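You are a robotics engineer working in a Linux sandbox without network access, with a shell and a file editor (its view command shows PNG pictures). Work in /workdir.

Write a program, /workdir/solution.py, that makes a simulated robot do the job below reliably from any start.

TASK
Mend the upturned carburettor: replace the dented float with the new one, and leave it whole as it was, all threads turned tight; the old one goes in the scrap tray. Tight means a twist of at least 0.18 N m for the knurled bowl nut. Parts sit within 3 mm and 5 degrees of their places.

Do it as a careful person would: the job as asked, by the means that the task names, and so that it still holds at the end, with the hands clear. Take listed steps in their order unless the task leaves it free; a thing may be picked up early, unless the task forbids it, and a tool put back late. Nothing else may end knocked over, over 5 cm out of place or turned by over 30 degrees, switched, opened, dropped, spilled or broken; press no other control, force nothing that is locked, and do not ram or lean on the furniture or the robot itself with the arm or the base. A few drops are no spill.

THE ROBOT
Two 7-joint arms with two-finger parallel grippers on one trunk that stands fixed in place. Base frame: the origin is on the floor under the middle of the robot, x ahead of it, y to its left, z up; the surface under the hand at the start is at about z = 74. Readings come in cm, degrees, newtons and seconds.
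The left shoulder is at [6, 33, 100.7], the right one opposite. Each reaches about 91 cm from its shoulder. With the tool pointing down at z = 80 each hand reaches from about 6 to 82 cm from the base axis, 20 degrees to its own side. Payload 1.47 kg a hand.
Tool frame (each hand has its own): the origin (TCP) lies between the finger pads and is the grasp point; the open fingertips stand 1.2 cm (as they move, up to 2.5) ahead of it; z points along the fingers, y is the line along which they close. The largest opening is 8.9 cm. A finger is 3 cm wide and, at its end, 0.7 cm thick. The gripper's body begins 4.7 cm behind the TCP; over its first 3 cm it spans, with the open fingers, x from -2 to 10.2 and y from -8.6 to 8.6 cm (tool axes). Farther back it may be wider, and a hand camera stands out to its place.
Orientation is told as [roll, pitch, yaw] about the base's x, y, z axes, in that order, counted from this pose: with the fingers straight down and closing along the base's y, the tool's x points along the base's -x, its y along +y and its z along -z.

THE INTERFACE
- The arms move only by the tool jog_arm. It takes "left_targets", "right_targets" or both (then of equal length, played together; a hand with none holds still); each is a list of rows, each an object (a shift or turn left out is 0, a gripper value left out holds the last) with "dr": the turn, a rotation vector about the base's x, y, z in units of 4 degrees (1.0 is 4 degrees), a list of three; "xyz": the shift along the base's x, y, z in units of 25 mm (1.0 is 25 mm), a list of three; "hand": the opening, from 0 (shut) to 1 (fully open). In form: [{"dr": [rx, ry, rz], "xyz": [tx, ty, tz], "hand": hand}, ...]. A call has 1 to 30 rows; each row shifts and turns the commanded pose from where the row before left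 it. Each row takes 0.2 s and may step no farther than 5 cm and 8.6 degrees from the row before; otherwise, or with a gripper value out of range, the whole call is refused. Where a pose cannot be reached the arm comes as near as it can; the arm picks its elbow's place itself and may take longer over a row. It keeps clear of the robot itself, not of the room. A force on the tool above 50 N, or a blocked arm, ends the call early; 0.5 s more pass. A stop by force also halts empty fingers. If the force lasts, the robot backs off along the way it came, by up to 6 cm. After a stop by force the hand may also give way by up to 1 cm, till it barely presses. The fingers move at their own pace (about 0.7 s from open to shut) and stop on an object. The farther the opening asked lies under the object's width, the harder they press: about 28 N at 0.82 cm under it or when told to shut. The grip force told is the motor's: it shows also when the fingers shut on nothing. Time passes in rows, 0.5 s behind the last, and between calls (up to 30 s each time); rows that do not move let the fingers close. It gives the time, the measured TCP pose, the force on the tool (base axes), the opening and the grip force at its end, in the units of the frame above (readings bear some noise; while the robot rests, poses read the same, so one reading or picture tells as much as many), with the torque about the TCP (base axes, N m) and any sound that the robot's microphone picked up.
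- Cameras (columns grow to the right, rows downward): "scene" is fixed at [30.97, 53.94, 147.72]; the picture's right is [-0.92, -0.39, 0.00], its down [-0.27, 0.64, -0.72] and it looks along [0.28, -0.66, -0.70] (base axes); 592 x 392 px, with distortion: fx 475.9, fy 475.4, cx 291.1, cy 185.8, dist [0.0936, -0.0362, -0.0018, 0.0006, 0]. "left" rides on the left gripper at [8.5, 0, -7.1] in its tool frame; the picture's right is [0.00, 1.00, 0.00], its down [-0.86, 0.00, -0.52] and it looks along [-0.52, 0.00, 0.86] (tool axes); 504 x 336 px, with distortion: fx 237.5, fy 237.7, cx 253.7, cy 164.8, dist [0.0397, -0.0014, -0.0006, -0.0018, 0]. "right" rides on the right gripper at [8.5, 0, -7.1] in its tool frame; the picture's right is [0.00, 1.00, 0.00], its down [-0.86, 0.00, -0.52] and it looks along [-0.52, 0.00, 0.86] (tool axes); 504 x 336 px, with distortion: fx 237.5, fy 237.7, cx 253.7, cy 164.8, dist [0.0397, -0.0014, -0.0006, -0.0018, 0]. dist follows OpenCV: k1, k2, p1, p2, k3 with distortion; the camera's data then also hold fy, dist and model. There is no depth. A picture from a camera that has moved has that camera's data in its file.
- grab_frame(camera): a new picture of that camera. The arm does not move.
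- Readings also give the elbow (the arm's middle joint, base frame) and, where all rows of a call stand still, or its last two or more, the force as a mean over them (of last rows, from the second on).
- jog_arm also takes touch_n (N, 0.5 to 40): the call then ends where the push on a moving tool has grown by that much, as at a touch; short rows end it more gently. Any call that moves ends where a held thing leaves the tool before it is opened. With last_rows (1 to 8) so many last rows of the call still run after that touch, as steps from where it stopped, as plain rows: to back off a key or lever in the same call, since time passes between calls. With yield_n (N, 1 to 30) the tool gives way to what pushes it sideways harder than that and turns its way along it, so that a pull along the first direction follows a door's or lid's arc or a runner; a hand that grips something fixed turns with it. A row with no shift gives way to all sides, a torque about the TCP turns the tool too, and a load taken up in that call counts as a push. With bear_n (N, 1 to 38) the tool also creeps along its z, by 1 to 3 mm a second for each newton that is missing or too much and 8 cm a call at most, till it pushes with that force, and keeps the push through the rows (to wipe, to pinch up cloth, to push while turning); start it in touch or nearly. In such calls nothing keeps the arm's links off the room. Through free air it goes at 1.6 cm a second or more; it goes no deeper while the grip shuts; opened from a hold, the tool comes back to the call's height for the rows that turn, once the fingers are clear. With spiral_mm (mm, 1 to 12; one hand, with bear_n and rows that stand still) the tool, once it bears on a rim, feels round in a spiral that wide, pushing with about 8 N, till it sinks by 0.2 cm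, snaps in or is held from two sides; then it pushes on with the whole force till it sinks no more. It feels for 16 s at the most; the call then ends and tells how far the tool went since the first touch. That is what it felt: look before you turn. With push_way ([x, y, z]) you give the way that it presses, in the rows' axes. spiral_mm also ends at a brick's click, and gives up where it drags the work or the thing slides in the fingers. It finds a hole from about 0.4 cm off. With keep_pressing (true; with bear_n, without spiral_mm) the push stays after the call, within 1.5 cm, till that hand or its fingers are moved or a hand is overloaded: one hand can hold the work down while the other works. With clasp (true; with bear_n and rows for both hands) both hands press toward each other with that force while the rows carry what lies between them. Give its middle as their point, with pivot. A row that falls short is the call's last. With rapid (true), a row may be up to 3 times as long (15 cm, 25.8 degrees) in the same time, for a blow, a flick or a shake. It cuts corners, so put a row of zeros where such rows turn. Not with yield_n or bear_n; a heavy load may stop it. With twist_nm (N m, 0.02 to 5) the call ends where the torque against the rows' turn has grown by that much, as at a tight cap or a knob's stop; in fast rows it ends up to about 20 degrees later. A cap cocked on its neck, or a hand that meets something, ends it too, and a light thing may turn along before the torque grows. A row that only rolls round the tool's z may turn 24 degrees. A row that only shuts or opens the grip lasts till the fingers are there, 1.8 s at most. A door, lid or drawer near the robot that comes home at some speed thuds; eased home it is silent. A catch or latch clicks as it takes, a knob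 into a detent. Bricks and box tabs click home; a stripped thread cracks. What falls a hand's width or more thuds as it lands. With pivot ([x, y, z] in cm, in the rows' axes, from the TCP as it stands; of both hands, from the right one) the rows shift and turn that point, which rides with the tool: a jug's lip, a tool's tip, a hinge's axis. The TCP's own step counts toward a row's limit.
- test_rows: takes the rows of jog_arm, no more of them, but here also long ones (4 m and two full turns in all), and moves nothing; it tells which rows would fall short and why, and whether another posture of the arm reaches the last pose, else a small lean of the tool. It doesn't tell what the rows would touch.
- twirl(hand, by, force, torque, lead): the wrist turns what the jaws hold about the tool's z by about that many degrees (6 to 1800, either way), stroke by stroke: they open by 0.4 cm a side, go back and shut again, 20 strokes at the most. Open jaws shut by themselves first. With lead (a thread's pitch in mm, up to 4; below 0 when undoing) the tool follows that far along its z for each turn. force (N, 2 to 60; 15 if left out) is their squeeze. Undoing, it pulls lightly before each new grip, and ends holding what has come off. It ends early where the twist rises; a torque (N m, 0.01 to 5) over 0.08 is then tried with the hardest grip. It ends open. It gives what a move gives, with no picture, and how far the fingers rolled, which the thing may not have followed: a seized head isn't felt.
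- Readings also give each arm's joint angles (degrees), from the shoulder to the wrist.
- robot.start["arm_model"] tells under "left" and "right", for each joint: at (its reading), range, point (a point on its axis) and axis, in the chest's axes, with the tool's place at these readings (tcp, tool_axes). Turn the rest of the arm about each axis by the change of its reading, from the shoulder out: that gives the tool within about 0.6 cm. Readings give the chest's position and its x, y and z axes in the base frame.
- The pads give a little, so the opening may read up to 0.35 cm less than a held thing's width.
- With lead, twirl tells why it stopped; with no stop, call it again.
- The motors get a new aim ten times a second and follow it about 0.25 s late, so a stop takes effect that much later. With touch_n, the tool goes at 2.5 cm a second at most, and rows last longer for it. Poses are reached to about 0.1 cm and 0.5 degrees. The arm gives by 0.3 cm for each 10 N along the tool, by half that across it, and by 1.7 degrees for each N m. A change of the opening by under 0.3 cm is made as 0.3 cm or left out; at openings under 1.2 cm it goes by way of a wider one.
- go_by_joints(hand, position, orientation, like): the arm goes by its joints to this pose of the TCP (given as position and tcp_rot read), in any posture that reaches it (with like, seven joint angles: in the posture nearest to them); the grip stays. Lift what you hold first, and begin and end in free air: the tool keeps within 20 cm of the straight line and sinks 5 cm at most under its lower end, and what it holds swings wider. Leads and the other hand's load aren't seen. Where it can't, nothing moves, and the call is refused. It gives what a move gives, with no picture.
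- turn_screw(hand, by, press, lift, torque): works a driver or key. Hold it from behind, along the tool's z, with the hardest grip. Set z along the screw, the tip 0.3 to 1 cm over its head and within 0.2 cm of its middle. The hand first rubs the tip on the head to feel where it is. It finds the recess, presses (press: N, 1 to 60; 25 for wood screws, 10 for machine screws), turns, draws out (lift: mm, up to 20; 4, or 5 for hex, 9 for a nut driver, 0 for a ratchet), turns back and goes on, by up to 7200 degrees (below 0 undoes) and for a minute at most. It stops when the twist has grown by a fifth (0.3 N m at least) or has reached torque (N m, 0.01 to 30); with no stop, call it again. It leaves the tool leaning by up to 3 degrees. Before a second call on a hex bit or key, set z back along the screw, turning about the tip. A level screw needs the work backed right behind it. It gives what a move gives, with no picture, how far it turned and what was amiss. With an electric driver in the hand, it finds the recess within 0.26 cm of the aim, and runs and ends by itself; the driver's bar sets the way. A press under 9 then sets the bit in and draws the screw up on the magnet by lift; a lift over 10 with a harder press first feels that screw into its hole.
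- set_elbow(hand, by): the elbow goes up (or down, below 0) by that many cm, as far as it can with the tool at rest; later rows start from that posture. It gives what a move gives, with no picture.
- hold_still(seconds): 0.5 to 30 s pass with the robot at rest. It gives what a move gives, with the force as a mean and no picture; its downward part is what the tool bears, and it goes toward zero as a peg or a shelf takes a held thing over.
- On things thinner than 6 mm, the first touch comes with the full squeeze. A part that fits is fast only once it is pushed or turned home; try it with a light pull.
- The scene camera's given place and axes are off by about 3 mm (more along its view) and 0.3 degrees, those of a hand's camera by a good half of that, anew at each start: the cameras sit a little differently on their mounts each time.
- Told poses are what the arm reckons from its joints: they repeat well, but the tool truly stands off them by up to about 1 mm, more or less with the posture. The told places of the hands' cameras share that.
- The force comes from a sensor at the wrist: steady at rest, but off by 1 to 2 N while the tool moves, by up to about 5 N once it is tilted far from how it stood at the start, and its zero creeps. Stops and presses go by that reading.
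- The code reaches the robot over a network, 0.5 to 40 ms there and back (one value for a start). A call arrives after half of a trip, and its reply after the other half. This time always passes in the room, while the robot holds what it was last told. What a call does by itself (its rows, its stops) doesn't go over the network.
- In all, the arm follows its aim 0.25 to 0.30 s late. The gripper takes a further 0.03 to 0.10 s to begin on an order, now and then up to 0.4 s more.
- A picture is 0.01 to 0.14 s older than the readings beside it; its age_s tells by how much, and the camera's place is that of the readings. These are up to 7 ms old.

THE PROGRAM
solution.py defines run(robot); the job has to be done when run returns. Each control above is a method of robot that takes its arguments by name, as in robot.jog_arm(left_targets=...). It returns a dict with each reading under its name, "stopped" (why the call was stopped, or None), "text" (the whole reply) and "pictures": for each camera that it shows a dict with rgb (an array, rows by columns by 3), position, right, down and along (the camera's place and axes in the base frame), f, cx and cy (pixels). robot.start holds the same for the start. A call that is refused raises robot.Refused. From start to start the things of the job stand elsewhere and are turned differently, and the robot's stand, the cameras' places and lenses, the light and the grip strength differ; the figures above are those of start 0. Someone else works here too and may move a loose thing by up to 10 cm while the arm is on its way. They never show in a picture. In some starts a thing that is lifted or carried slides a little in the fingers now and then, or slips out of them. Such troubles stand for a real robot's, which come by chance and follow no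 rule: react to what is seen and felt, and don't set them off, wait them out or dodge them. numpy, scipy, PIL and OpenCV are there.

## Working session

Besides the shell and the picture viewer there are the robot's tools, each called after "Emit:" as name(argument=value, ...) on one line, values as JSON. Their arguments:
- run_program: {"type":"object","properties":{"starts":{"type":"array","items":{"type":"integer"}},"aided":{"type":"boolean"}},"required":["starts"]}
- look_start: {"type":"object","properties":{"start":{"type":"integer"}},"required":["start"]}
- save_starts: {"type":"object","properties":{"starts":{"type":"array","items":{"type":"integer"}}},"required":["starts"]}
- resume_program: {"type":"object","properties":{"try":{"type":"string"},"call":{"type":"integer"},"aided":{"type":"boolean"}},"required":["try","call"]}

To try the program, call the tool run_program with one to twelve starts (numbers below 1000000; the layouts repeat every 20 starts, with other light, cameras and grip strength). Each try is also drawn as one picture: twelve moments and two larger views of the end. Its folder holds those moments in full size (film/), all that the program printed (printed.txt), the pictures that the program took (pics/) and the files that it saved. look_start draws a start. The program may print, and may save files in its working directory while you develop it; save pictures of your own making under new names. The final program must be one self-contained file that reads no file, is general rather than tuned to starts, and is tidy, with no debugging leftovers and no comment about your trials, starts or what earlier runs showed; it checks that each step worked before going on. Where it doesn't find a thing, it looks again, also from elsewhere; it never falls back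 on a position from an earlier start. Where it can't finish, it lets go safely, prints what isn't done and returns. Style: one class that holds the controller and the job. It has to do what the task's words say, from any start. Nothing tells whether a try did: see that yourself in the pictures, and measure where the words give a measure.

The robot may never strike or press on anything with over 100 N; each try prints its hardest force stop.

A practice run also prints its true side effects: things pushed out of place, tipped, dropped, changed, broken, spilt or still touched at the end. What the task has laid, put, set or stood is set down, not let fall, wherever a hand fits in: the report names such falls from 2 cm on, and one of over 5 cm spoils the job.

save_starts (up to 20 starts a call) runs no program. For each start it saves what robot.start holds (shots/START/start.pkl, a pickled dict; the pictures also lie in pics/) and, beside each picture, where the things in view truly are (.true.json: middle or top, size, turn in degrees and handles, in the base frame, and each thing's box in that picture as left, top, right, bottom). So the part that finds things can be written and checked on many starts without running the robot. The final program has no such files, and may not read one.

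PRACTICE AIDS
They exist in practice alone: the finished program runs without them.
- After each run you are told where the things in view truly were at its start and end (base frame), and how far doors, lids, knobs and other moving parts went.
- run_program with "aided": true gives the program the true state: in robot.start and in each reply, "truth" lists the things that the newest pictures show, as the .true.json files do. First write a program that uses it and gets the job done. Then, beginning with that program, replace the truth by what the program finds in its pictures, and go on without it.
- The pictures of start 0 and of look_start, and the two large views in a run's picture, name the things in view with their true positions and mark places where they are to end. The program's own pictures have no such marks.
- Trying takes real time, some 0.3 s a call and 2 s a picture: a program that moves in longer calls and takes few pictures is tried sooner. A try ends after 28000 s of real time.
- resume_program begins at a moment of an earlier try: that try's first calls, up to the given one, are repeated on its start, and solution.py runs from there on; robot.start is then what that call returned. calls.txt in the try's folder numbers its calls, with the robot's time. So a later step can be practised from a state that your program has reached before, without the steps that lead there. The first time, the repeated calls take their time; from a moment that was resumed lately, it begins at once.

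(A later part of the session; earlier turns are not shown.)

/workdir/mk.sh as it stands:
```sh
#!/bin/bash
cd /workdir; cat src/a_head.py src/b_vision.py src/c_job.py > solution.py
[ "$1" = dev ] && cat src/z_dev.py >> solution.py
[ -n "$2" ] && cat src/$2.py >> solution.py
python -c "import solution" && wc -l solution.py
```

```bash
cd /workdir && sed -n 421,1000p src/c_job.py
```

```text
    # ------------------------------------------------------------ finding things

    def locate(self, name, *next_places):
        """Find a thing and measure it from straight above, with the hand that is to work on it."""
        tried = []
        for place in self.guesses(name):
            visits = sum(apart(place, other) < 3 for other in tried)
            tried.append(place)
            for _ in range(3 if visits < 3 else 0):
                self.look_round(place, *next_places, spin=(0, 50, -50)[visits])
                pose = self.find_fixture(name) if name in FIXTURES else self.find_part(name)
                if not pose:
                    break
                self.things[name] = pose
                if apart(pose.place, place) < 1.5:
                    return
                place = pose.place
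        raise RuntimeError(f"the {name} is nowhere to be seen")

    def confirm(self, name):
        """See in one more picture that a thing has not been moved."""
        self.views.append(self.look(self.hand))
        again = fit_outline(self.views[-1:], SHAPES[name], self.things[name], SLIDE, 1.0)
        if again.match < 0.2 or apart(again.place, self.things[name].place) > 0.6:
            raise RuntimeError(f"the {name} is no longer where it was seen")

    def guesses(self, name):
        """Places where a thing may be. When they run out, look for more from somewhere else."""
        if name in self.things:
            yield self.things[name].place
        yield from self.blobs(name, self.views + [self.look("scene")])[:2]
        if STAND in self.things:
            yield self.things[STAND].place
        for lookout in LOOKOUTS:
            self.look_round(lookout, height=TRAVEL_HEIGHT + 8)
            yield from self.blobs(name, self.views + [self.look("scene")])[:2]

    def blobs(self, name, views):
        shape = SHAPES[name]
        return likely_places(views, shape, at_height(GRID, self.floor_under(GRID) + shape.size[2] / 2),
                             self.clutter < 1)

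    def find_fixture(self, name):
        """The pose of the board, the carburettor or the tray in the latest views, or None."""
        shape, known = SHAPES[name], self.things.get(name)
        if known:
            fit = fit_outline(self.views, shape, known, SLIDE_AND_SPIN, 1.5)
            if fit.match > 0.3:
                return fit
        seeds = [pose_of(seed.place, turn(spin * UP) @ seed.axes)
                 for view in self.views for seed in patches(view, shape, shape.seat) for spin in (0, 90)]
        fits = [fit_outline(self.views, shape, seed, SLIDE_AND_SPIN, 4.0) for seed in seeds + [known] if seed]
        if known:
            fits = [fit for fit in fits if self.clutter_at(fit.place) < 0
                    and (fit.match > 0.3 or apart(fit.place, known.place) > 3)]
        return max((fit for fit in fits if fit.support > 0.5), key=lambda fit: fit.support, default=None)

    def find_part(self, name):
        """The pose of a round part in the latest views, or None."""
        shape = SHAPES[name]
        seeds = [self.seat_of(name).place, *self.blobs(name, self.views)]
        if name in self.things:
            seeds.append(self.things[name].place)
        rough = sorted((fit_outline(self.views, shape, pose_of(seed), SHIFT, 1.5) for seed in seeds),
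                       key=lambda fit: -fit.match)
        fits = [self.settled(name, fit) for index, fit in enumerate(rough)
                if fit.match > 0.1 and all(apart(fit.place, other.place) > 1 for other in rough[:index])]
        return max((fit for fit in fits if fit and fit.match > 0.42), key=lambda fit: fit.support, default=None)

    def settled(self, name, upright):
        """From a part's upright fit, the way it really lies; None if it cannot be lying there."""
        shape = SHAPES[name]
        if self.is_on_post(upright):
            if abs(upright.place[2] - shape.seat) < 0.4:
                upright.place[2] = shape.seat
            return upright if upright.place[2] >= shape.seat else None
        leans = [turn(UP * way) @ turn([tilt, 0, 0]) for tilt, ways in ((45, 360), (90, 180))
                 for way in range(0, ways, 45)]
        if shape.has_top:
            leans += [lean @ turn([180, 0, 0]) for lean in leans]
        fits = [fit_outline(self.views, shape, pose_of(upright.place, lean), ANY_WAY, 1.0) for lean in leans]
        pose = self.right_way_round(shape, max(fits, key=lambda fit: fit.support))
        flat = self.right_way_round(shape, upright)
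        borne = abs(flat.place[2] - shape.size[2] / 2 - self.floor_under(flat.place)) < 0.6
        if abs(pose.axes[2, 2]) > 0.97 or flat.support > pose.support * (0.85 if borne else 1.0):
            pose = flat
        points = from_frame(pose, shape.cloud)
        foot = points[points[:, 2] < points[:, 2].min() + 0.01].mean(0)
        gap = foot[2] - self.floor_under(foot)
        if abs(gap) < 0.8:
            pose.place[2] -= gap
        return pose if foot[2] > TABLE_TOP - 1.5 and self.clutter_at(foot) < 1 else None

    def right_way_round(self, shape, pose):
        """A fitted pose, or the one with the part's top at the other end if that is likelier."""
        reverse = fit_outline(self.views, shape, pose_of(pose.place, pose.axes @ turn([180, 0, 0])), SHIFT, 0.6)
        if shape.has_top:
            return max(pose, reverse, key=lambda fit: fit.support + 0.2 * top_evidence(self.views, shape, fit))
        outward = unit(at_height(pose.place - self.things[BOARD].place, 0.0))
        return max(pose, reverse, key=lambda fit: fit.axes[:, 2] @ (UP + 0.3 * outward))

    def look_round(self, place, *next_places, spin=0, height=TRAVEL_HEIGHT):
        """Look down on a place from two opposite sides, so that the camera's errors cancel."""
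        if not self.held:
            self.use(self.best_hand(place, *next_places))
            if self.is_contorted():
                self.rest()
        way = place[:2] - SHOULDER[self.hand]
        over = at_height(SHOULDER[self.hand] + unit(way) * np.clip(np.linalg.norm(way), 25, REACH), height)
        yaws = self.easy_yaw(over) + spin + np.array([-90, 90])
        views = []
        for yaw in sorted(yaws, key=lambda yaw: abs(yaw - self.aim[5])):
            self.travel(aim_at(over, yaw), None if self.held else FULL_OPENING)
            views.append(self.look(self.hand))
        self.take_in(views)

    def take_in(self, views):
        """Bring the fixtures and the map of the table up to date from new views."""
        self.views = views
        for name in FIXTURES:
            pose = self.find_fixture(name)
            if pose:
                self.things[name] = pose
        self.bare |= bare_table(views)
        depth = depth_inside(~self.bare & (self.floor_under(GRID) == TABLE_TOP))
        self.clutter = np.where(depth > 5, depth, 5 - depth_inside(depth <= 5))

    def look(self, camera):
        reply = self.robot.grab_frame(camera=camera)
        self.readings.update(reply)
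        return self.view_of(camera, reply["pictures"][camera])

    def view_of(self, camera, picture):
        """A picture freed of distortion, with its colours named and its camera's place."""
        focal = np.array([picture["f"], picture.get("fy", picture["f"])])
        middle = np.array([picture["cx"], picture["cy"]])
        lens = np.array([[focal[0], 0, middle[0]], [0, focal[1], middle[1]], [0, 0, 1]])
        rgb = cv2.undistort(np.float32(picture["rgb"]), lens, np.array(picture.get("dist", [0] * 5), float))
        view = SimpleNamespace(rgb=rgb, focal=focal, middle=middle, origin=np.array(picture["position"]),
                               axes=np.array([picture["right"], picture["down"], picture["along"]]))
        if camera not in self.table_colours:
            self.table_colours[camera] = table_colour(rgb)
        view.labels = label_colours(rgb, self.table_colours[camera])
        if camera in SIDE:
            if camera not in self.mount_errors:
                error, agreement = mount_error(view)
                self.mount_errors[camera] = error * (agreement > 0.5)
            tool = pose_of(self.readings[f"{camera}_position"], view.axes.T @ CAMERA_AXES)
            view.origin = from_frame(tool, CAMERA_PLACE + self.mount_errors[camera])
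            mask_fingers(view, tool, self.readings[f"{camera}_width"])
        return view

    # ------------------------------------------------------------ moving

    def reading(self, name):
        return self.readings[f"{self.hand}_{name}"]

    def easy_yaw(self, place):
        """The yaw that leaves the wrist's roll in the middle of its range over this place."""
        way = place[:2] - SHOULDER[self.hand]
        return np.degrees(np.arctan2(way[1], way[0])) + 180 * SIDE[self.hand]

    def measured(self):
        aim = np.array([*self.reading("position"), *self.reading("tcp_rot")], float)
        roughly = self.easy_yaw(aim) + SIDE[self.hand] * self.reading("joint angles")[6]
        return aim + SPIN * 360 * round((roughly - aim[5]) / 360)

    def best_hand(self, *places):
        """The hand that reaches the first place, and if possible the next; else the one at work."""
        def shortfalls(hand):
            return [max(apart(place, SHOULDER[hand]) - REACH + 1, 0) for place in places]
        return min(SIDE, key=lambda hand: (shortfalls(hand), hand != self.hand))

    def use(self, hand):
        if hand != self.hand:
            self.rest()
            self.hand = hand
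            self.aim = self.measured()

    def rest(self):
        """Take the hand out of the way, and its arm back to a plain posture with the elbow up."""
        place = REST[self.hand]
        aim = aim_at(place, self.easy_yaw(place))
        self.move(raised(self.aim))
        self.move(aim)
        if self.is_contorted():
            with suppress(self.robot.Refused):
                self.readings.update(self.robot.go_by_joints(
                    hand=self.hand, position=place.tolist(), like=REST_JOINTS,
                    orientation=[0.0, 0.0, float(aim[5] + 180) % 360 - 180]))
        self.aim = self.measured()

    def is_contorted(self):
        _, _, upper_arm_roll, _, forearm_roll, wrist_bend, wrist_roll = self.reading("joint angles")
        return max(abs(upper_arm_roll), abs(forearm_roll)) > 80 or wrist_bend < 0 or abs(wrist_roll) > 172

    def travel(self, goal, opening=None):
        """Go up, over and down to an aim in free air, and take the pose reached as the new aim."""
        if self.aim[2] < TRAVEL_HEIGHT - 0.5:
            self.go(raised(self.aim))
        if goal[2] < TRAVEL_HEIGHT - 0.5:
            self.go(raised(goal), opening=opening)
            self.go(goal, pace=min(2.0, (TRAVEL_HEIGHT - goal[2]) / 3), pause=2)
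        else:
            self.go(goal, opening=opening, pause=2)
        self.aim = self.measured()

    def lower_till_touch(self, lowest):
        """Go gently down, to this height at most. Tell whether something was touched."""
        return not self.move(self.aim + LIFT * min(lowest - self.aim[2], -0.15), pace=0.18, touch_n=2)

    def lower_till_borne(self, lowest):
        if not self.lower_till_touch(lowest):
            raise RuntimeError(f"nothing bears the {self.held.name}")

    def go(self, goal, **options):
        if not self.move(goal, **options):
            raise RuntimeError(f"the {self.hand} hand was stopped or fell short")

    def move(self, goal, pace=3.0, spin_pace=20, opening=None, pause=0, **options):
        """Go straight to an aim, `pace` cm or `spin_pace` degrees a row. Tell whether it got there."""
        start, change = self.aim, goal - self.aim
        length, angle = np.linalg.norm(change.reshape(2, 3), axis=1)
        only_rolls = np.abs([start[3:5], goal[3:5]]).max() < 1.5 and length < 0.1 * angle / spin_pace
        count = int(max(length / pace, angle / (spin_pace if only_rolls else 8))) + 1
        if count + pause > 30:
            return (self.move(start + change / 2, pace, spin_pace, opening, **options)
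                    and self.move(goal, pace, spin_pace, opening, pause, **options))
        rows = rows_between(start, goal, count) + [{}] * pause
        if opening is not None:
            rows[0]["hand"] = opening / FULL_OPENING
        stopped = self.jog(rows, **options)
        reached = self.measured()
        arrived = not stopped and np.all(abs(reached - goal) < [0.6, 0.6, 0.6, 4, 4, 4])
        if "touch_n" in options and "force on the tool changed" in stopped:
            self.aim = start + change * ((reached - start)[:3] @ change[:3]) / (change[:3] @ change[:3])
        else:
            self.aim = goal if arrived and "bear_n" not in options else reached
        return arrived

    def grip(self, opening):
        self.jog([{"hand": min(opening / FULL_OPENING, 1.0)}])

    def jog(self, rows, **options):
        """Play rows, check that what was carried is still held, and tell why they stopped early."""
        stopped = self.jog_and_read(rows, **options)
        if self.held and not self.spans(self.held.name):
            raise RuntimeError(f"the {self.forget_held()} slipped out of the fingers")
        return stopped

    def jog_and_read(self, rows, **options):
        self.readings.update(self.robot.jog_arm(**{f"{self.hand}_targets": rows}, **options))
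        return self.readings["stopped"] or ""


def run(robot):
    CarburettorRepair(robot).mend()
```

```bash
cd /workdir && cat src/z_dev.py src/xb.py ed.py sm.sh lg.sh off.py t8.py; ./mk.sh; ls; ls runs 2>/dev/null | tail -20
```

```text
import pickle, time, traceback
np.set_printoptions(precision=2, suppress=True, linewidth=250)
TN = {NUT: 'knurled bowl nut', BOWL: 'float bowl', OLD_FLOAT: 'dented float', NEW_FLOAT: 'new float', STAND: 'upturned carburettor', TRAY: 'scrap tray', BOARD: 'carburettor board'}
def fmt(x):
    if isinstance(x, SimpleNamespace) and hasattr(x, 'place'):
        return f"<{x.place} ax{x.axes[:,2]} m{getattr(x,'match',0):.2f} s{getattr(x,'support',0):.2f}>"
    if isinstance(x, (list, np.ndarray)) and np.size(x) > 8: return f'[{len(x)}]'
    if isinstance(x, float): return f'{x:.3f}'
    return str(x)
class Dev(CarburettorRepair):
    def __init__(s, robot):
        s.f = open('log.txt', 'w'); s.t0 = time.time(); s.meta = []; s.truth = {}; s.depth = 0
        super().__init__(robot)
    def P(s, *a): print(' ' * s.depth + ' '.join(map(str, a)), file=s.f, flush=True)
    def jog_and_read(s, rows, **o):
        r = super().jog_and_read(rows, **o); R = s.readings
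        ex = [l for l in R['text'].split('\n') if not l.startswith(('left_', 'right_', 'chest', 'time', 'truth', 'stopped')) and 'joints allow' not in l]
        s.P('J', f"{R['time']}/{time.time()-s.t0:.0f}", s.hand[0], len(rows), o or '', s.measured(), 'F', s.reading('wrist_force'), 'M', s.reading('moment')[2], 'w', s.reading('width'), s.reading('finger_force'), 'j', [round(x) for x in s.reading('joint angles')], 'e', round(s.reading('elbow')[2]), (R['stopped'] or '')[:110], ex or '')
        return r
    def view_of(s, camera, picture):
        v = super().view_of(camera, picture); now = {}
        for t in s.readings.get('truth') or []:
            if 'centre' in t: s.truth[t['name']] = now[t['name']] = t
        s.meta.append(dict(camera=camera, readings={k: x for k, x in s.readings.items() if k not in ('pictures', 'truth', 'text')}, truth=now, held=s.held and dict(vars(s.held), place=s.held.place.copy()), things={k: (p.place.copy(), p.axes.copy()) for k, p in s.things.items()}))
        s.P('PIC', len(s.meta) - 1, camera)
        if s.held and TN[s.held.name] in now:
            t = now[TN[s.held.name]]; s.P('  HELD', s.held.name, 'true-believed', t['centre'] - s.held_pose().place, 'tilt', t.get('tilt'))
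        return v
def traced(name):
    def f(s, *a, **k):
        s.P('>', name, *map(fmt, a), k or ''); s.depth += 1
        try: r = getattr(CarburettorRepair, name)(s, *a, **k)
        except Exception as e:
            s.depth -= 1; s.P('!!', name, repr(e)); raise
        s.depth -= 1
        if r is not None or name.startswith('find'): s.P('<', name, fmt(r))
        if name == 'locate':
            p = s.things[a[0]]; t = s.truth.get(TN[a[0]])
            s.P('LOC', a[0], fmt(p), 'tilt', round(tilt_of(p)), *(['err', p.place - t['centre'], 'true tilt', t.get('tilt')] if t else []), 'stand', fmt(s.things.get(STAND)))
        return r
    setattr(Dev, name, f)
for n in 'survey set_aside scrap_old_float keep_scrapped fit screw_nut_on lower_onto_post feel_for_hole check_seated unscrew_nut start_thread tighten_nut fetch pick_up measure_slide approach rest park set_down let_go first_feasible locate find_part settled look_round'.split(): traced(n)
def run(robot):
    d = Dev(robot)
    try: d.mend(); d.look('scene')
    except Exception: d.P(traceback.format_exc()); raise
    finally:
        for k, t in d.truth.items(): d.P('END', k, t['centre'], t.get('yaw'), t.get('tilt'))
        pickle.dump(d.meta, open('meta.pkl', 'wb'))

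Dev0 = Dev
class Dev(Dev0):
    def attempt(s, label, step, *a):
        s.pending = 1; s.label = label
        if not hasattr(s, 'rng'): s.rng = np.random.default_rng(int(s.robot.start['left_position'][0] * 1e4))
        return super().attempt(label, step, *a)
    def lift_clear(s):
        super().lift_clear()
        if s.pending:
            s.pending = 0
            a = s.rng.uniform(0, 2 * np.pi); r = s.rng.uniform(0, 5)
            s.travel(aim_at(at_height(s.things[STAND].place[:2] + r * np.array([np.cos(a), np.sin(a)]), TRAVEL_HEIGHT - 1), s.easy_yaw(s.things[STAND].place)))
            name = s.forget_held(); s.P('DROP', name, round(r, 1), round(np.degrees(a)))
            s.grip(SHAPES[name].size[0] + 1); raise RuntimeError('test drop ' + name)
    def breakaway(s):
        seated = s.post_grasp(NUT, s.seat_of(NUT)); s.travel(seated + LIFT * 3, 4); s.regrip_nut(seated); M = []
        for _ in range(24): s.move(s.aim + SPIN * 1.5); M.append(s.reading('moment')[2])
        s.P('BREAK', M); s.grip(4)
    def mend(s):
        super().mend()
        if s.is_on_post(s.things[NUT]): s.locate(NUT); s.breakaway(); s.rest()
def ed(f,*pairs):
    f='/workdir/src/'+f;s=open(f).read()
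    for a,b in zip(pairs[::2],pairs[1::2]):
        assert s.count(a)==1,(s.count(a),a)
        s=s.replace(a,b)
    open(f,'w').write(s)
#!/bin/bash
for d in /workdir/runs/$1*; do r=$(basename $d); echo "=== $r"; cat $d/printed.txt | cut -c1-160; ./lg.sh $r | grep "${2:-LOC\|^!!\|END [kfnd]\|heard\|< measure_sl\|< tight}" | sed 's/ stand <.*//; s/^ *//; s/ax\[[^]]*\]//' | cut -c1-${3:-170}; done
#!/bin/bash
# compact log
sed -E 's/ +/ /g; s/\[ /[/g; s/ \]/]/g; s/stopped in row ([0-9]+) of [0-9]+:? ?/STOP\1 /; s/the force on the tool changed by as much.*/touch/; s/the torque grew by.*/twist/; s/, /,/g' /workdir/runs/$1/log.txt | grep -v 'settled\|PIC\|> find_part\|> look_round\|> first_f'
import pickle,json,time
exec(open('src/a_head.py').read()+open('src/b_vision.py').read()+open('src/c_job.py').read())
from c1 import load
def mkview(pic,tool=None,opening=8.9,table=None,mount=None):
    focal=np.array([pic['f'],pic['fy']]);middle=np.array([pic['cx'],pic['cy']])
    K=np.array([[focal[0],0,middle[0]],[0,focal[1],middle[1]],[0,0,1]])
    v=SimpleNamespace(rgb=cv2.undistort(pic['rgb'].astype(np.float32),K,np.array(pic['dist'],float)),focal=focal,middle=middle,origin=np.array(pic['position'],float),axes=np.array([pic['right'],pic['down'],pic['along']],float))
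    v.table=table_colour(v.rgb) if table is None else table
    v.labels=label_colours(v.rgb,v.table)
    if tool is not None:
        v.tool=t=pose_of(tool,v.axes.T@CAMERA_AXES)
        v.mount,v.q=mount_error(v) if mount is None else (mount,1)
        v.origin=from_frame(t,CAMERA_PLACE+v.mount)
        mask_fingers(v,t,opening)
    return v
def startviews(s):
    st,th=load(s)
    return [mkview(p,st.get(c+'_position')) for c,p in sorted(st['pictures'].items())],th
PAL=np.array([(0,0,0),(255,255,255),(0,140,0),(120,170,210),(255,0,0),(0,0,255),(0,220,255),(20,60,110),(200,200,200)],np.uint8)
def draw(v,items=(),lab=False,z=1,box=None):
    im=PAL[v.labels] if lab else v.rgb[...,::-1].clip(0,255).astype(np.uint8).copy()
    im=cv2.resize(im,None,fx=z,fy=z,interpolation=cv2.INTER_CUBIC if not lab else 0)
    for sh,p in items:
        if p is None: continue
        for u in project(v,from_frame(p,outline(v,sh,p)[0])): cv2.circle(im,tuple(int(x) for x in np.clip(((u+.5)*z-.5).round(),-9999,9999)),1 if z>2 else 0,(255,0,255),-1)
    if box:
        u=(project(v,items[0][1].place)*z).astype(int);b=box*z;im=cv2.copyMakeBorder(im,b,b,b,b,0);u=np.clip(u,0,[im.shape[1]-2*b,im.shape[0]-2*b]);im=im[u[1]:u[1]+2*b,u[0]:u[0]+2*b]
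    return im
from mont import mont
np.set_printoptions(precision=2,suppress=True,linewidth=200)
def yaw(p): return np.degrees(np.arctan2(p.axes[1,0],p.axes[0,0]))
import glob
def oldview(n,opening=8.9,_c={}):
    if not _c:
        st,th=load(0);v=mkview(st['pictures']['right'],st['right_position']);_c.update(t=v.table,m=v.mount,th=th)
        _c['off']=np.array(st['right_position'])-(np.array(st['pictures']['right']['position'])-v.tool.axes@CAMERA_PLACE)
    f=sorted(glob.glob(f'runs/00[2-6]_start0/pics/{n:03d}_right.png'))[0];p=json.load(open(f[:-3]+'json'));p['rgb']=cv2.imread(f)[...,::-1]
    R=np.array([p['right'],p['down'],p['along']]).T@CAMERA_AXES
    return mkview(p,np.array(p['position'])-R@CAMERA_PLACE+_c['off'],opening,_c['t'],_c['m'])
import re,os
def runviews(run):
    """views of a run, rebuilt from its pictures"""
    d=f'runs/{run}/';fs=sorted(glob.glob(d+'pics/*.png'),key=lambda f:int(os.path.basename(f).split('_')[0]));c=CarburettorRepair.__new__(CarburettorRepair);c.table_colours={};c.mount_errors={}
    meta=pickle.load(open(d+'meta.pkl','rb')) if os.path.exists(d+'meta.pkl') else None
    if meta is None:
        meta=[];st=load(int(run.split('start')[1]))[0];R={k:st[k] for k in('left_position','right_position','left_width','right_width')}
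        for l in open(d+'log.txt'):
            l=l.strip();m=re.match(r'J \S+ (\w) .*?\[([^\]]*)\] F.* w (\S+)',l)
            if m: h={'l':'left','r':'right'}[m[1]];R[h+'_position']=[float(x) for x in m[2].split()[:3]];R[h+'_width']=float(m[3])
            if l.startswith('PIC'): meta.append(dict(camera=l.split()[2],readings=dict(R)))
    fs[:3]=[d+f"pics/000_{m['camera']}.png" for m in meta[:3]];cache={}
    def get(i):
        if i not in cache:
            p=json.load(open(fs[i][:-3]+'json'));p['rgb']=cv2.imread(fs[i])[...,::-1];c.readings=meta[i]['readings'];v=cache[i]=c.view_of(meta[i]['camera'],p);v.meta=meta[i]
            v.tcp=np.array(c.readings.get(meta[i]['camera']+'_position',[0,0,0]))
        return cache[i]
    for i in range(3): get(i)
    get.meta=meta;get.c=c
    return get
def crop(v,P,box=32,z=4,lab=False):
    u=project(v,np.array(P,float)).round().astype(int);im=PAL[v.labels] if lab else v.rgb[...,::-1].clip(0,255).astype(np.uint8)
    im=cv2.copyMakeBorder(im,box,box,box,box,0);u=np.clip(u,0,[v.labels.shape[1],v.labels.shape[0]])
    return cv2.resize(im[u[1]:u[1]+2*box,u[0]:u[0]+2*box],None,fx=z,fy=z,interpolation=0 if lab else cv2.INTER_CUBIC)
from off import *
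import sys
TN = {NUT: 'knurled bowl nut', BOWL: 'float bowl', OLD_FLOAT: 'dented float', NEW_FLOAT: 'new float'}
def finds(run):
    """every find_part call of a run: name, views, things, truth"""
    g=runviews(run);V=[0,1,2];c=g.c;c.bare=np.zeros(GRID.shape[:2],bool);c.clutter=np.zeros(GRID.shape[:2]);c.things={};c.take_in([g(i) for i in V]);pend=None
    for l in open(f'runs/{run}/log.txt'):
        l=l.strip()
        if l.startswith('> look_round'): pend=[]
        if l.startswith('PIC') and 'scene' not in l and int(l.split()[1])>2:
            n=int(l.split()[1])
            if pend is not None:
                pend.append(n)
                if len(pend)==2: V=pend;pend=None;c.take_in([g(i) for i in V])
            else: V=V+[n]
        if l.startswith('> find_part'):
            name=l[12:].strip();m=g.meta[V[-1]];c.views=[g(i) for i in V]
            for k in TN: c.things.pop(k,None)
            c.things.update({k:pose_of(*p) for k,p in m['things'].items() if k in TN})
            t=[g.meta[i]['truth'].get(TN[name]) for i in V];t=[x for x in t if x]
            yield c,name,V,(t[-1] if t else None)
if __name__=='__main__':
  ims=[]
  for run in sys.argv[2:]:
    for c,name,V,t in finds(run):
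        t0=time.time();p=c.find_part(name);sh=SHAPES[name]
        s=f"{run} {V} {name} true {t and (t['centre'],t['tilt'])}"
        bad=bool(t)
        if p:
            rv=fit_outline(c.views,sh,pose_of(p.place,p.axes@turn([180,0,0])),SHIFT,.6);fw=fit_outline(c.views,sh,p,SHIFT,.6)
            s+=f" tilt {tilt_of(p):.0f} err {p.place-t['centre'] if t else p.place} m {p.match:.2f} s {fw.support:.2f}/{rv.support:.2f} h {top_evidence(c.views,sh,fw):.2f}/{top_evidence(c.views,sh,rv):.2f}"
            bad=not t or abs(tilt_of(p)-t['tilt'])>8 or abs(p.place-t['centre']).max()>.4
        print(s,'BAD'*bool(bad),f'{time.time()-t0:.1f}s')
        if eval(sys.argv[1]) and (t or p): ims+=[cv2.resize(draw(v,[(sh,p or pose_of(t['centre']))],z=3,box=int(v.focal[0]*sh.size[0]*.9/np.linalg.norm(v.origin-(p.place if p else t['centre']))),lab=l),(200,200)) for l in(0,1) for v in (c.views*2)[:3]]
  if ims: mont(ims[:54],'v/f.png',6)
1112 solution.py
base.py
c1.py
e1.py
e2.py
ed.py
f1.py
f2.py
f3.py
f4.py
lg.sh
mk.sh
mont.py
off.py
pics
runs
shots
sm.sh
solution.py
src
start0
summ.py
summ2.py
t1.py
t2.py
t3.py
t4.py
t5.py
t6.py
t7.py
t8.py
t9.py
v
014_start26
014_start47
015_start41
015_start42
015_start43
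015_start44
015_start48
015_start50
016_start45
016_start46
016_start49
016_start51
016_start52
016_start53
016_start55
016_start56
016_start57
016_start58
016_start59
016_start60
```

Emit:
run_program(starts=[100,105,106,107,109,111,112,113,115,116,117,118])

```text
start 100: the program ran to its end; ended at 472 s after 267 calls; force stops 0; side effects: none; picture: runs/017_start100/film.png
truly, at the start (base frame, cm): upturned carburettor middle [57.0, -5.1, 82.2], turned -113.0 degrees; new float middle [63.0, -19.1, 76.9], turned -48.0 degrees; float bowl middle [57.0, -5.1, 85.8], turned -113.0 degrees; knurled bowl nut middle [57.0, -5.1, 88.3], turned -113.0 degrees; scrap tray top [53.8, 14.4, 76.2], turned -84.0 degrees; scrap tray middle [53.8, 14.4, 77.1], turned -84.0 degrees; carburettor board middle [56.2, -2.3, 74.9], turned -84.0 degrees
truly, at the end (base frame, cm): upturned carburettor middle [57.0, -5.1, 82.2], turned -113.0 degrees; float bowl middle [56.9, -5.1, 85.8], turned 44.0 degrees; knurled bowl nut middle [57.0, -5.1, 88.3], turned 147.0 degrees; dented float middle [53.8, 14.3, 77.3], turned -17.0 degrees; scrap tray top [53.7, 14.4, 76.2], turned -84.0 degrees; scrap tray middle [53.7, 14.4, 77.1], turned -84.0 degrees
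The carburettor is mended.

start 105: the program ran to its end; ended at 537 s after 292 calls; force stops 0; side effects: none; picture: runs/017_start105/film.png
truly, at the start (base frame, cm): upturned carburettor middle [53.1, 0.8, 82.2], turned -108.0 degrees; new float middle [55.5, -19.0, 76.1], turned -75.0 degrees; float bowl middle [53.1, 0.8, 85.8], turned -108.0 degrees; knurled bowl nut middle [53.1, 0.8, 88.3], turned -108.0 degrees; scrap tray top [54.6, 23.2, 76.2], turned -93.0 degrees; scrap tray middle [54.6, 23.2, 77.1], turned -93.0 degrees; carburettor board middle [54.1, 6.4, 74.9], turned -93.0 degrees
truly, at the end (base frame, cm): upturned carburettor middle [53.1, 0.8, 82.2], turned -108.0 degrees; float bowl middle [53.1, 0.8, 85.8], turned 49.0 degrees; knurled bowl nut middle [53.1, 0.8, 88.3], turned 124.0 degrees; dented float middle [54.6, 23.2, 77.3], turned -6.0 degrees; scrap tray top [54.5, 23.2, 76.2], turned -93.0 degrees; scrap tray middle [54.5, 23.2, 77.1], turned -93.0 degrees; yellow duster middle [60.9, -49.3, 76.2], its own corners [[66.8, -47.0, 74.5], [71.5, -53.4, 75.7], [55.9, -43.4, 78.3], [60.4, -40.3, 74.1]], 20% lying open
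The carburettor is mended.

start 106: the program ran to its end; ended at 492 s after 265 calls; force stops 0; side effects: none; picture: runs/017_start106/film.png
truly, at the start (base frame, cm): upturned carburettor middle [49.9, -2.7, 82.2], turned -100.0 degrees; new float middle [52.6, -23.4, 76.9], turned -156.0 degrees; float bowl middle [49.9, -2.7, 85.8], turned -100.0 degrees; knurled bowl nut middle [49.9, -2.7, 88.3], turned -100.0 degrees; scrap tray top [54.4, 16.7, 76.2], turned -102.0 degrees; scrap tray middle [54.4, 16.7, 77.1], turned -102.0 degrees; carburettor board middle [51.5, 0.1, 74.9], turned -102.0 degrees; carburettor leaflet middle [81.0, -13.8, 87.3], turned -97.0 degrees
truly, at the end (base frame, cm): upturned carburettor middle [49.9, -2.7, 82.2], turned -100.0 degrees; float bowl middle [49.9, -2.7, 85.8], turned 80.0 degrees; knurled bowl nut middle [49.9, -2.7, 88.3], turned 134.0 degrees; dented float middle [54.5, 16.6, 77.3], turned 20.0 degrees; scrap tray top [54.4, 16.7, 76.2], turned -102.0 degrees; scrap tray middle [54.4, 16.7, 77.1], turned -102.0 degrees
The carburettor is mended.

start 107: the program ran to its end; ended at 519 s after 286 calls; force stops 0; side effects: none; picture: runs/017_start107/film.png
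truly, at the start (base frame, cm): upturned carburettor middle [57.5, 0.0, 82.2], turned -81.0 degrees; new float middle [59.2, -15.1, 76.9], turned -90.0 degrees; float bowl middle [57.5, 0.0, 85.8], turned -81.0 degrees; knurled bowl nut middle [57.5, 0.0, 88.3], turned -81.0 degrees; scrap tray top [55.9, 20.2, 76.2], turned -90.0 degrees; scrap tray middle [55.9, 20.2, 77.1], turned -90.0 degrees; carburettor board middle [56.3, 3.4, 74.9], turned -90.0 degrees
truly, at the end (base frame, cm): upturned carburettor middle [57.5, 0.0, 82.2], turned -81.0 degrees; float bowl middle [57.5, 0.0, 85.8], turned 94.0 degrees; knurled bowl nut middle [57.5, 0.0, 88.3], turned 152.0 degrees; dented float middle [55.9, 20.1, 77.3], turned 19.0 degrees; scrap tray top [55.9, 20.2, 76.2], turned -90.0 degrees; yellow duster middle [60.9, -49.3, 76.2], its own corners [[66.8, -47.0, 74.5], [71.5, -53.4, 75.7], [55.9, -43.4, 78.3], [60.4, -40.3, 74.1]], 20% lying open; scrap tray middle [55.9, 20.2, 77.1], turned -90.0 degrees
Trying to fit the new float: the new float is no longer where it was seen
The carburettor is mended.

start 109: the program ran to its end; ended at 534 s after 301 calls; force stops 0; side effects: none; picture: runs/017_start109/film.png
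truly, at the start (base frame, cm): upturned carburettor middle [62.2, 5.0, 82.2], turned -98.0 degrees; new float middle [66.0, -21.3, 76.9], turned -56.0 degrees; float bowl middle [62.2, 5.0, 85.8], turned -98.0 degrees; knurled bowl nut middle [62.2, 5.0, 88.3], turned -98.0 degrees; scrap tray top [62.8, 19.3, 76.2], turned -97.0 degrees
truly, at the end (base frame, cm): upturned carburettor middle [62.2, 5.0, 82.2], turned -98.0 degrees; float bowl middle [62.3, 5.0, 85.8], turned 101.0 degrees; knurled bowl nut middle [62.2, 5.0, 88.3], turned 150.0 degrees; dented float middle [62.9, 19.3, 77.3], turned -5.0 degrees; scrap tray top [62.8, 19.3, 76.2], turned -97.0 degrees
Trying to screw the nut on tight: the nut is no longer where it was seen
The carburettor is mended.

start 111: the program ran to its end; ended at 633 s after 351 calls; force stops 0; side effects: none; picture: runs/017_start111/film.png
truly, at the start (base frame, cm): upturned carburettor middle [52.7, -7.3, 82.2], turned -97.0 degrees; new float middle [66.0, -24.1, 76.1], turned -148.0 degrees; float bowl middle [52.7, -7.3, 85.8], turned -97.0 degrees; knurled bowl nut middle [52.7, -7.3, 88.3], turned -97.0 degrees; scrap tray top [57.6, 8.5, 76.2], turned 88.0 degrees; scrap tray middle [57.6, 8.5, 77.1], turned 88.0 degrees; carburettor board middle [54.9, -0.2, 74.9], turned -90.0 degrees
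truly, at the end (base frame, cm): upturned carburettor middle [52.7, -7.3, 82.2], turned -97.0 degrees; new float middle [52.7, -7.3, 85.5], turned -25.0 degrees; float bowl middle [52.7, -7.3, 85.8], turned 153.0 degrees; knurled bowl nut middle [52.7, -7.3, 88.3], turned 42.0 degrees; dented float middle [57.7, 8.6, 77.3], turned -7.0 degrees; scrap tray top [57.6, 8.6, 76.2], turned 88.0 degrees; yellow duster middle [60.9, -54.3, 76.2], its own corners [[66.8, -52.0, 74.5], [71.5, -58.4, 75.7], [55.9, -48.4, 78.3], [60.4, -45.3, 74.1]], 20% lying open
Trying to take the nut off: the nut slipped out of the fingers
The carburettor is mended.

start 112: the program ran to its end; ended at 504 s after 286 calls; force stops 0; side effects: none; picture: runs/017_start112/film.png
truly, at the start (base frame, cm): upturned carburettor middle [54.3, -12.6, 82.2], turned -82.0 degrees; new float middle [60.2, -25.4, 76.9], turned -86.0 degrees; float bowl middle [54.3, -12.6, 85.8], turned -82.0 degrees; knurled bowl nut middle [54.3, -12.6, 88.3], turned -82.0 degrees; scrap tray top [54.3, 9.6, 76.2], turned -86.0 degrees; scrap tray middle [54.3, 9.6, 77.1], turned -86.0 degrees; carburettor board middle [56.0, -7.1, 74.9], turned -86.0 degrees
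truly, at the end (base frame, cm): upturned carburettor middle [54.3, -12.6, 82.2], turned -82.0 degrees; new float middle [54.3, -12.6, 85.5], turned 98.0 degrees; float bowl middle [54.3, -12.6, 85.8], turned 69.0 degrees; knurled bowl nut middle [54.3, -12.6, 88.3], turned 19.0 degrees; dented float middle [54.4, 9.6, 77.3], turned 17.0 degrees; scrap tray top [54.3, 9.6, 76.2], turned -86.0 degrees
Trying to fit the bowl: the bowl is no longer where it was seen
The carburettor is mended.

start 113: the program ran to its end; ended at 543 s after 300 calls; force stops 0; side effects: none; picture: runs/017_start113/film.png
truly, at the start (base frame, cm): upturned carburettor middle [55.1, -4.6, 82.2], turned -72.0 degrees; new float middle [61.6, -15.6, 76.9], turned -141.0 degrees; float bowl middle [55.1, -4.6, 85.8], turned -72.0 degrees; knurled bowl nut middle [55.1, -4.6, 88.3], turned -72.0 degrees; scrap tray top [50.5, 15.4, 76.2], turned -79.0 degrees; scrap tray middle [50.5, 15.4, 77.1], turned -79.0 degrees; carburettor board middle [54.3, -1.0, 74.9], turned -79.0 degrees
truly, at the end (base frame, cm): upturned carburettor middle [55.1, -4.5, 82.2], turned -72.0 degrees; new float middle [55.1, -4.5, 85.5], turned -9.0 degrees; float bowl middle [55.1, -4.5, 85.8], turned 79.0 degrees; knurled bowl nut middle [55.1, -4.5, 88.3], turned 178.0 degrees; dented float middle [50.5, 15.4, 77.3], turned 25.0 degrees; scrap tray top [50.5, 15.4, 76.2], turned -79.0 degrees; scrap tray middle [50.5, 15.4, 77.1], turned -79.0 degrees; yellow duster middle [60.9, -54.3, 76.2], its own corners [[66.8, -52.0, 74.5], [71.5, -58.4, 75.7], [55.9, -48.4, 78.3], [60.4, -45.3, 74.1]], 20% lying open
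Trying to fit the bowl: the fingers met something on the way to the bowl
Trying to fit the bowl: the fingers met something on the way to the bowl
Trying to fit the bowl: the fingers met something on the way to the bowl
The carburettor is mended.

start 115: the program ran to its end; ended at 500 s after 284 calls; force stops 0; side effects: none; picture: runs/017_start115/film.png
truly, at the start (base frame, cm): upturned carburettor middle [55.6, 14.8, 82.2], turned -101.0 degrees; new float middle [64.8, -13.0, 76.0], turned 144.0 degrees; float bowl middle [55.6, 14.8, 85.8], turned -101.0 degrees; knurled bowl nut middle [55.6, 14.8, 88.3], turned -101.0 degrees; scrap tray top [54.8, 29.1, 76.2], turned -89.0 degrees; scrap tray middle [54.8, 29.1, 77.1], turned -89.0 degrees; carburettor board middle [55.5, 12.3, 74.9], turned -89.0 degrees
truly, at the end (base frame, cm): upturned carburettor middle [55.6, 14.8, 82.2], turned -101.0 degrees; float bowl middle [55.6, 14.7, 85.8], turned 100.0 degrees; knurled bowl nut middle [55.6, 14.8, 88.3], turned -22.0 degrees; dented float middle [54.9, 29.0, 77.3], turned -6.0 degrees; scrap tray top [54.8, 29.1, 76.2], turned -89.0 degrees; scrap tray middle [54.8, 29.1, 77.1], turned -89.0 degrees
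The carburettor is mended.

start 116: the program ran to its end; ended at 516 s after 278 calls; force stops 0; side effects: none; picture: runs/017_start116/film.png
truly, at the start (base frame, cm): upturned carburettor middle [55.6, -7.6, 82.2], turned -80.0 degrees; new float middle [59.4, -25.2, 76.9], turned -87.0 degrees; float bowl middle [55.6, -7.6, 85.8], turned -80.0 degrees; knurled bowl nut middle [55.6, -7.6, 88.3], turned -80.0 degrees; scrap tray top [53.7, 9.8, 76.2], turned -87.0 degrees; scrap tray middle [53.7, 9.8, 77.1], turned -87.0 degrees; carburettor board middle [55.3, -6.9, 74.9], turned -87.0 degrees
truly, at the end (base frame, cm): upturned carburettor middle [55.6, -7.5, 82.2], turned -80.0 degrees; new float middle [55.6, -7.5, 85.5], turned 112.0 degrees; float bowl middle [55.5, -7.6, 85.8], turned 84.0 degrees; knurled bowl nut middle [55.6, -7.5, 88.3], turned 158.0 degrees; dented float middle [53.9, 9.8, 77.3], turned 16.0 degrees; scrap tray top [53.7, 9.9, 76.2], turned -87.0 degrees
Trying to fit the bowl: the bowl is no longer where it was seen
The carburettor is mended.

start 117: the program ran to its end; ended at 539 s after 290 calls; force stops 0; side effects: none; picture: runs/017_start117/film.png
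truly, at the start (base frame, cm): upturned carburettor middle [61.6, 1.7, 82.2], turned -94.0 degrees; new float middle [66.4, -19.7, 76.0], turned -38.0 degrees; float bowl middle [61.6, 1.7, 85.8], turned -94.0 degrees; knurled bowl nut middle [61.6, 1.7, 88.3], turned -94.0 degrees; scrap tray top [60.6, 22.5, 76.2], turned -90.0 degrees
truly, at the end (base frame, cm): upturned carburettor middle [61.6, 1.7, 82.2], turned -95.0 degrees; float bowl middle [61.7, 1.7, 85.8], turned 86.0 degrees; knurled bowl nut middle [61.6, 1.7, 88.3], turned -27.0 degrees; dented float middle [60.7, 22.5, 77.3], turned 4.0 degrees; scrap tray top [60.6, 22.6, 76.2], turned -90.0 degrees; scrap tray middle [60.6, 22.6, 77.1], turned -90.0 degrees
The carburettor is mended.

start 118: the program ran to its end; ended at 528 s after 287 calls; force stops 0; side effects: none; picture: runs/017_start118/film.png
truly, at the start (base frame, cm): upturned carburettor middle [57.3, 2.3, 82.2], turned -93.0 degrees; new float middle [62.8, -23.2, 76.1], turned 114.0 degrees; float bowl middle [57.3, 2.3, 85.8], turned -93.0 degrees; knurled bowl nut middle [57.3, 2.3, 88.3], turned -93.0 degrees; scrap tray top [54.5, 18.7, 76.2], turned -88.0 degrees; scrap tray middle [54.5, 18.7, 77.1], turned -88.0 degrees; carburettor board middle [55.7, 1.9, 74.9], turned -88.0 degrees
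truly, at the end (base frame, cm): upturned carburettor middle [57.3, 2.3, 82.2], turned -93.0 degrees; float bowl middle [57.3, 2.3, 85.8], turned 87.0 degrees; knurled bowl nut middle [57.3, 2.3, 88.3], turned 132.0 degrees; dented float middle [54.6, 18.7, 77.3], turned 22.0 degrees; scrap tray top [54.5, 18.7, 76.2], turned -88.0 degrees; scrap tray middle [54.5, 18.7, 77.1], turned -88.0 degrees; yellow duster middle [60.9, -54.3, 76.2], its own corners [[66.8, -52.0, 74.5], [71.5, -58.4, 75.7], [55.9, -48.5, 78.3], [60.4, -45.3, 74.1]], 20% lying open
The carburettor is mended.
```

View /workdir/runs/017_start113/film.png

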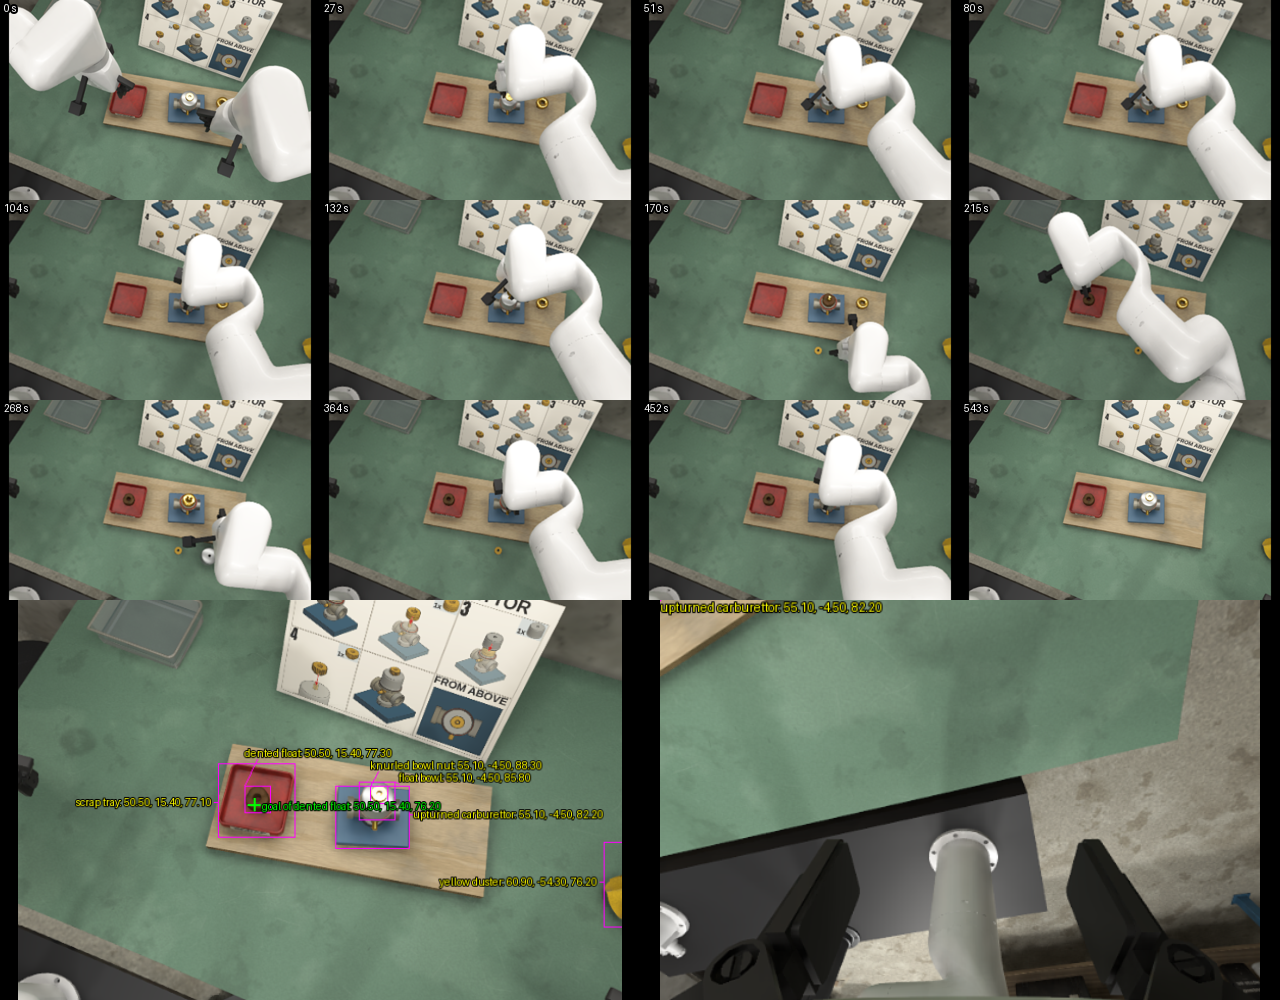

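```bash
cd /workdir; cp solution.py solution_017.py; mkdir -p bak && cp -r src bak/src_017; ls runs/017_start113; sed -n 150,215p runs/017_start113/calls.txt | cut -c1-260
```

```text
calls.txt
film
film.png
pics
printed.txt
solution.py
150 272.6 s test_rows
151 273.6 s jog_arm
152 275.9 s jog_arm
153 275.9 s grab_frame
154 281.0 s jog_arm
155 283.2 s jog_arm
156 284.2 s jog_arm
157 287.1 s jog_arm
158 288.5 s jog_arm
159 288.5 s grab_frame
160 291.3 s jog_arm
161 291.4 s grab_frame
162 292.5 s test_rows
163 293.5 s jog_arm
164 295.8 s jog_arm
165 295.9 s grab_frame
166 300.5 s jog_arm
167 302.7 s jog_arm
168 303.6 s jog_arm
169 306.6 s jog_arm
170 307.8 s jog_arm
171 307.8 s grab_frame
172 310.6 s jog_arm
173 310.6 s grab_frame
174 313.0 s test_rows
175 313.8 s jog_arm
176 316.1 s jog_arm
177 316.1 s grab_frame
178 322.4 s jog_arm
179 324.6 s jog_arm
180 325.6 s jog_arm
181 328.5 s jog_arm
182 329.9 s jog_arm
183 329.9 s grab_frame
184 332.9 s jog_arm
185 332.9 s grab_frame
186 334.7 s test_rows
187 335.6 s jog_arm
188 338.0 s jog_arm
189 338.0 s grab_frame
190 344.2 s jog_arm
191 345.9 s jog_arm
192 349.3 s jog_arm
193 350.9 s jog_arm
194 353.1 s jog_arm
195 353.1 s grab_frame
196 355.9 s jog_arm
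197 355.9 s grab_frame
198 357.2 s jog_arm
199 358.9 s jog_arm
200 358.9 s grab_frame
201 360.4 s jog_arm
202 364.3 s jog_arm
203 367.8 s jog_arm
204 368.8 s jog_arm
205 370.6 s jog_arm
206 371.7 s jog_arm
207 374.5 s jog_arm
208 375.5 s jog_arm
209 376.2 s jog_arm
210 378.2 s jog_arm
211 378.2 s grab_frame
212 381.2 s jog_arm
213 381.2 s grab_frame
214 383.2 s test_rows
215 384.0 s jog_arm
```

```bash
cd /workdir && cat > solution.py <<'E'
def run(robot):
    print(robot.start['text'])
    r=robot.hold_still(seconds=1); print(r['text'])
    robot.grab_frame(camera='right')
    for i in range(3):
        r=robot.jog_arm(right_targets=[{'xyz':[0,0,0.4]}]*2+[{}]*3); print(r['right_position'],r['right_wrist_force'],r['right_moment'])
E
```

```text
(no output)
```

Emit:
resume_program(try="017_start113", call=154)

```text
start 113: the program ran to its end; ended at 287 s after 5 calls; force stops 0; side effects: none; picture: runs/018_start113/film.png
truly, at the start (base frame, cm): upturned carburettor middle [55.1, -4.6, 82.2], turned -72.0 degrees; new float middle [61.6, -15.6, 76.9], turned -141.0 degrees; float bowl middle [55.1, -4.6, 85.8], turned -72.0 degrees; knurled bowl nut middle [55.1, -4.6, 88.3], turned -72.0 degrees; scrap tray top [50.5, 15.4, 76.2], turned -79.0 degrees; scrap tray middle [50.5, 15.4, 77.1], turned -79.0 degrees; carburettor board middle [54.3, -1.0, 74.9], turned -79.0 degrees
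truly, at the end (base frame, cm): upturned carburettor middle [55.2, -4.6, 82.2], turned -72.0 degrees; new float middle [55.2, -4.6, 85.5], turned -9.0 degrees; float bowl middle [42.4, -17.1, 75.8], turned -78.0 degrees; knurled bowl nut middle [40.6, -7.0, 74.7], turned 174.0 degrees; dented float middle [50.5, 15.4, 77.3], turned 25.0 degrees; scrap tray top [50.5, 15.4, 76.2], turned -79.0 degrees; carburettor board middle [54.3, -1.0, 74.9], turned -79.0 degrees; scrap tray middle [50.5, 15.4, 77.1], turned -79.0 degrees; yellow duster middle [60.9, -54.3, 76.2], its own corners [[66.8, -52.0, 74.5], [71.5, -58.4, 75.7], [55.9, -48.4, 78.3], [60.4, -45.3, 74.1]], 20% lying open; carburettor leaflet middle [82.9, 0.7, 87.3], turned -90.0 degrees
time: 281.0
left_position: [33.11, 40.1, 105.9]
left_tcp_rot: [0.2, 0.1, -165.6]
left_wrist_force: [0.1, -0.1, 0.0]
left_moment: [0.0, 0.02, 0.02]
left_width: 8.89
left_finger_force: 0.1
left_joint angles: [-13.5, -39.4, -0.9, 135.8, -0.4, 83.5, 0.2]
left_elbow: [-8.09, 29.69, 126.71]
right_position: [42.42, -16.94, 76.9]
right_tcp_rot: [-0.2, -0.1, 98.7]
right_wrist_force: [-0.9, -0.2, 1.6]
right_moment: [0.04, -0.07, 0.01]
right_width: 6.95
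right_finger_force: 0.1
right_joint angles: [-94.8, -19.1, 122.0, 142.6, 32.8, 31.0, 81.2]
right_elbow: [11.48, -21.19, 127.5]
right joints allow a turn about the tool's z of: [110.0, -280.0]
chest position: [-0.02, -0.01, 100.7]
chest axes: [[1.0, 0.0, 0.0], [0.0, 1.0, 0.0], [0.0, 0.0, 1.0]]
stopped in row 13 (right hand): the force on the tool changed by as much as was asked; the commanded pose now lies on the row's line, as far along as the tool got
time: 282.6
left_position: [33.11, 40.1, 105.89]
left_tcp_rot: [0.2, 0.1, -165.6]
left_wrist_force: [0.2, 0.1, 0.0]
left_mean force: [0.13, 0.1, -0.08]
left_moment: [-0.01, 0.02, 0.01]
left_width: 8.89
left_finger_force: 0.1
left_joint angles: [-13.5, -39.4, -0.9, 135.8, -0.4, 83.5, 0.2]
left_elbow: [-8.09, 29.69, 126.71]
right_position: [42.43, -16.94, 76.91]
right_tcp_rot: [-0.1, -0.1, 98.7]
right_wrist_force: [-0.5, 0.0, 0.9]
right_mean force: [-0.69, -0.01, 1.01]
right_moment: [0.03, -0.03, 0.01]
right_width: 6.95
right_finger_force: 0.1
right_joint angles: [-94.8, -19.2, 122.0, 142.5, 32.7, 31.2, 81.2]
right_elbow: [11.48, -21.19, 127.5]
chest position: [-0.02, -0.01, 100.7]
chest axes: [[1.0, 0.0, 0.0], [0.0, 1.0, 0.0], [0.0, 0.0, 1.0]]
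[42.44, -17.0, 78.85] [0.0, -0.1, 0.0] [0.02, -0.01, 0.0]
[42.42, -17.03, 80.87] [0.0, -0.1, -0.4] [0.01, 0.0, 0.0]
[42.41, -17.06, 82.89] [-0.1, -0.1, -0.1] [0.01, -0.02, 0.01]
```

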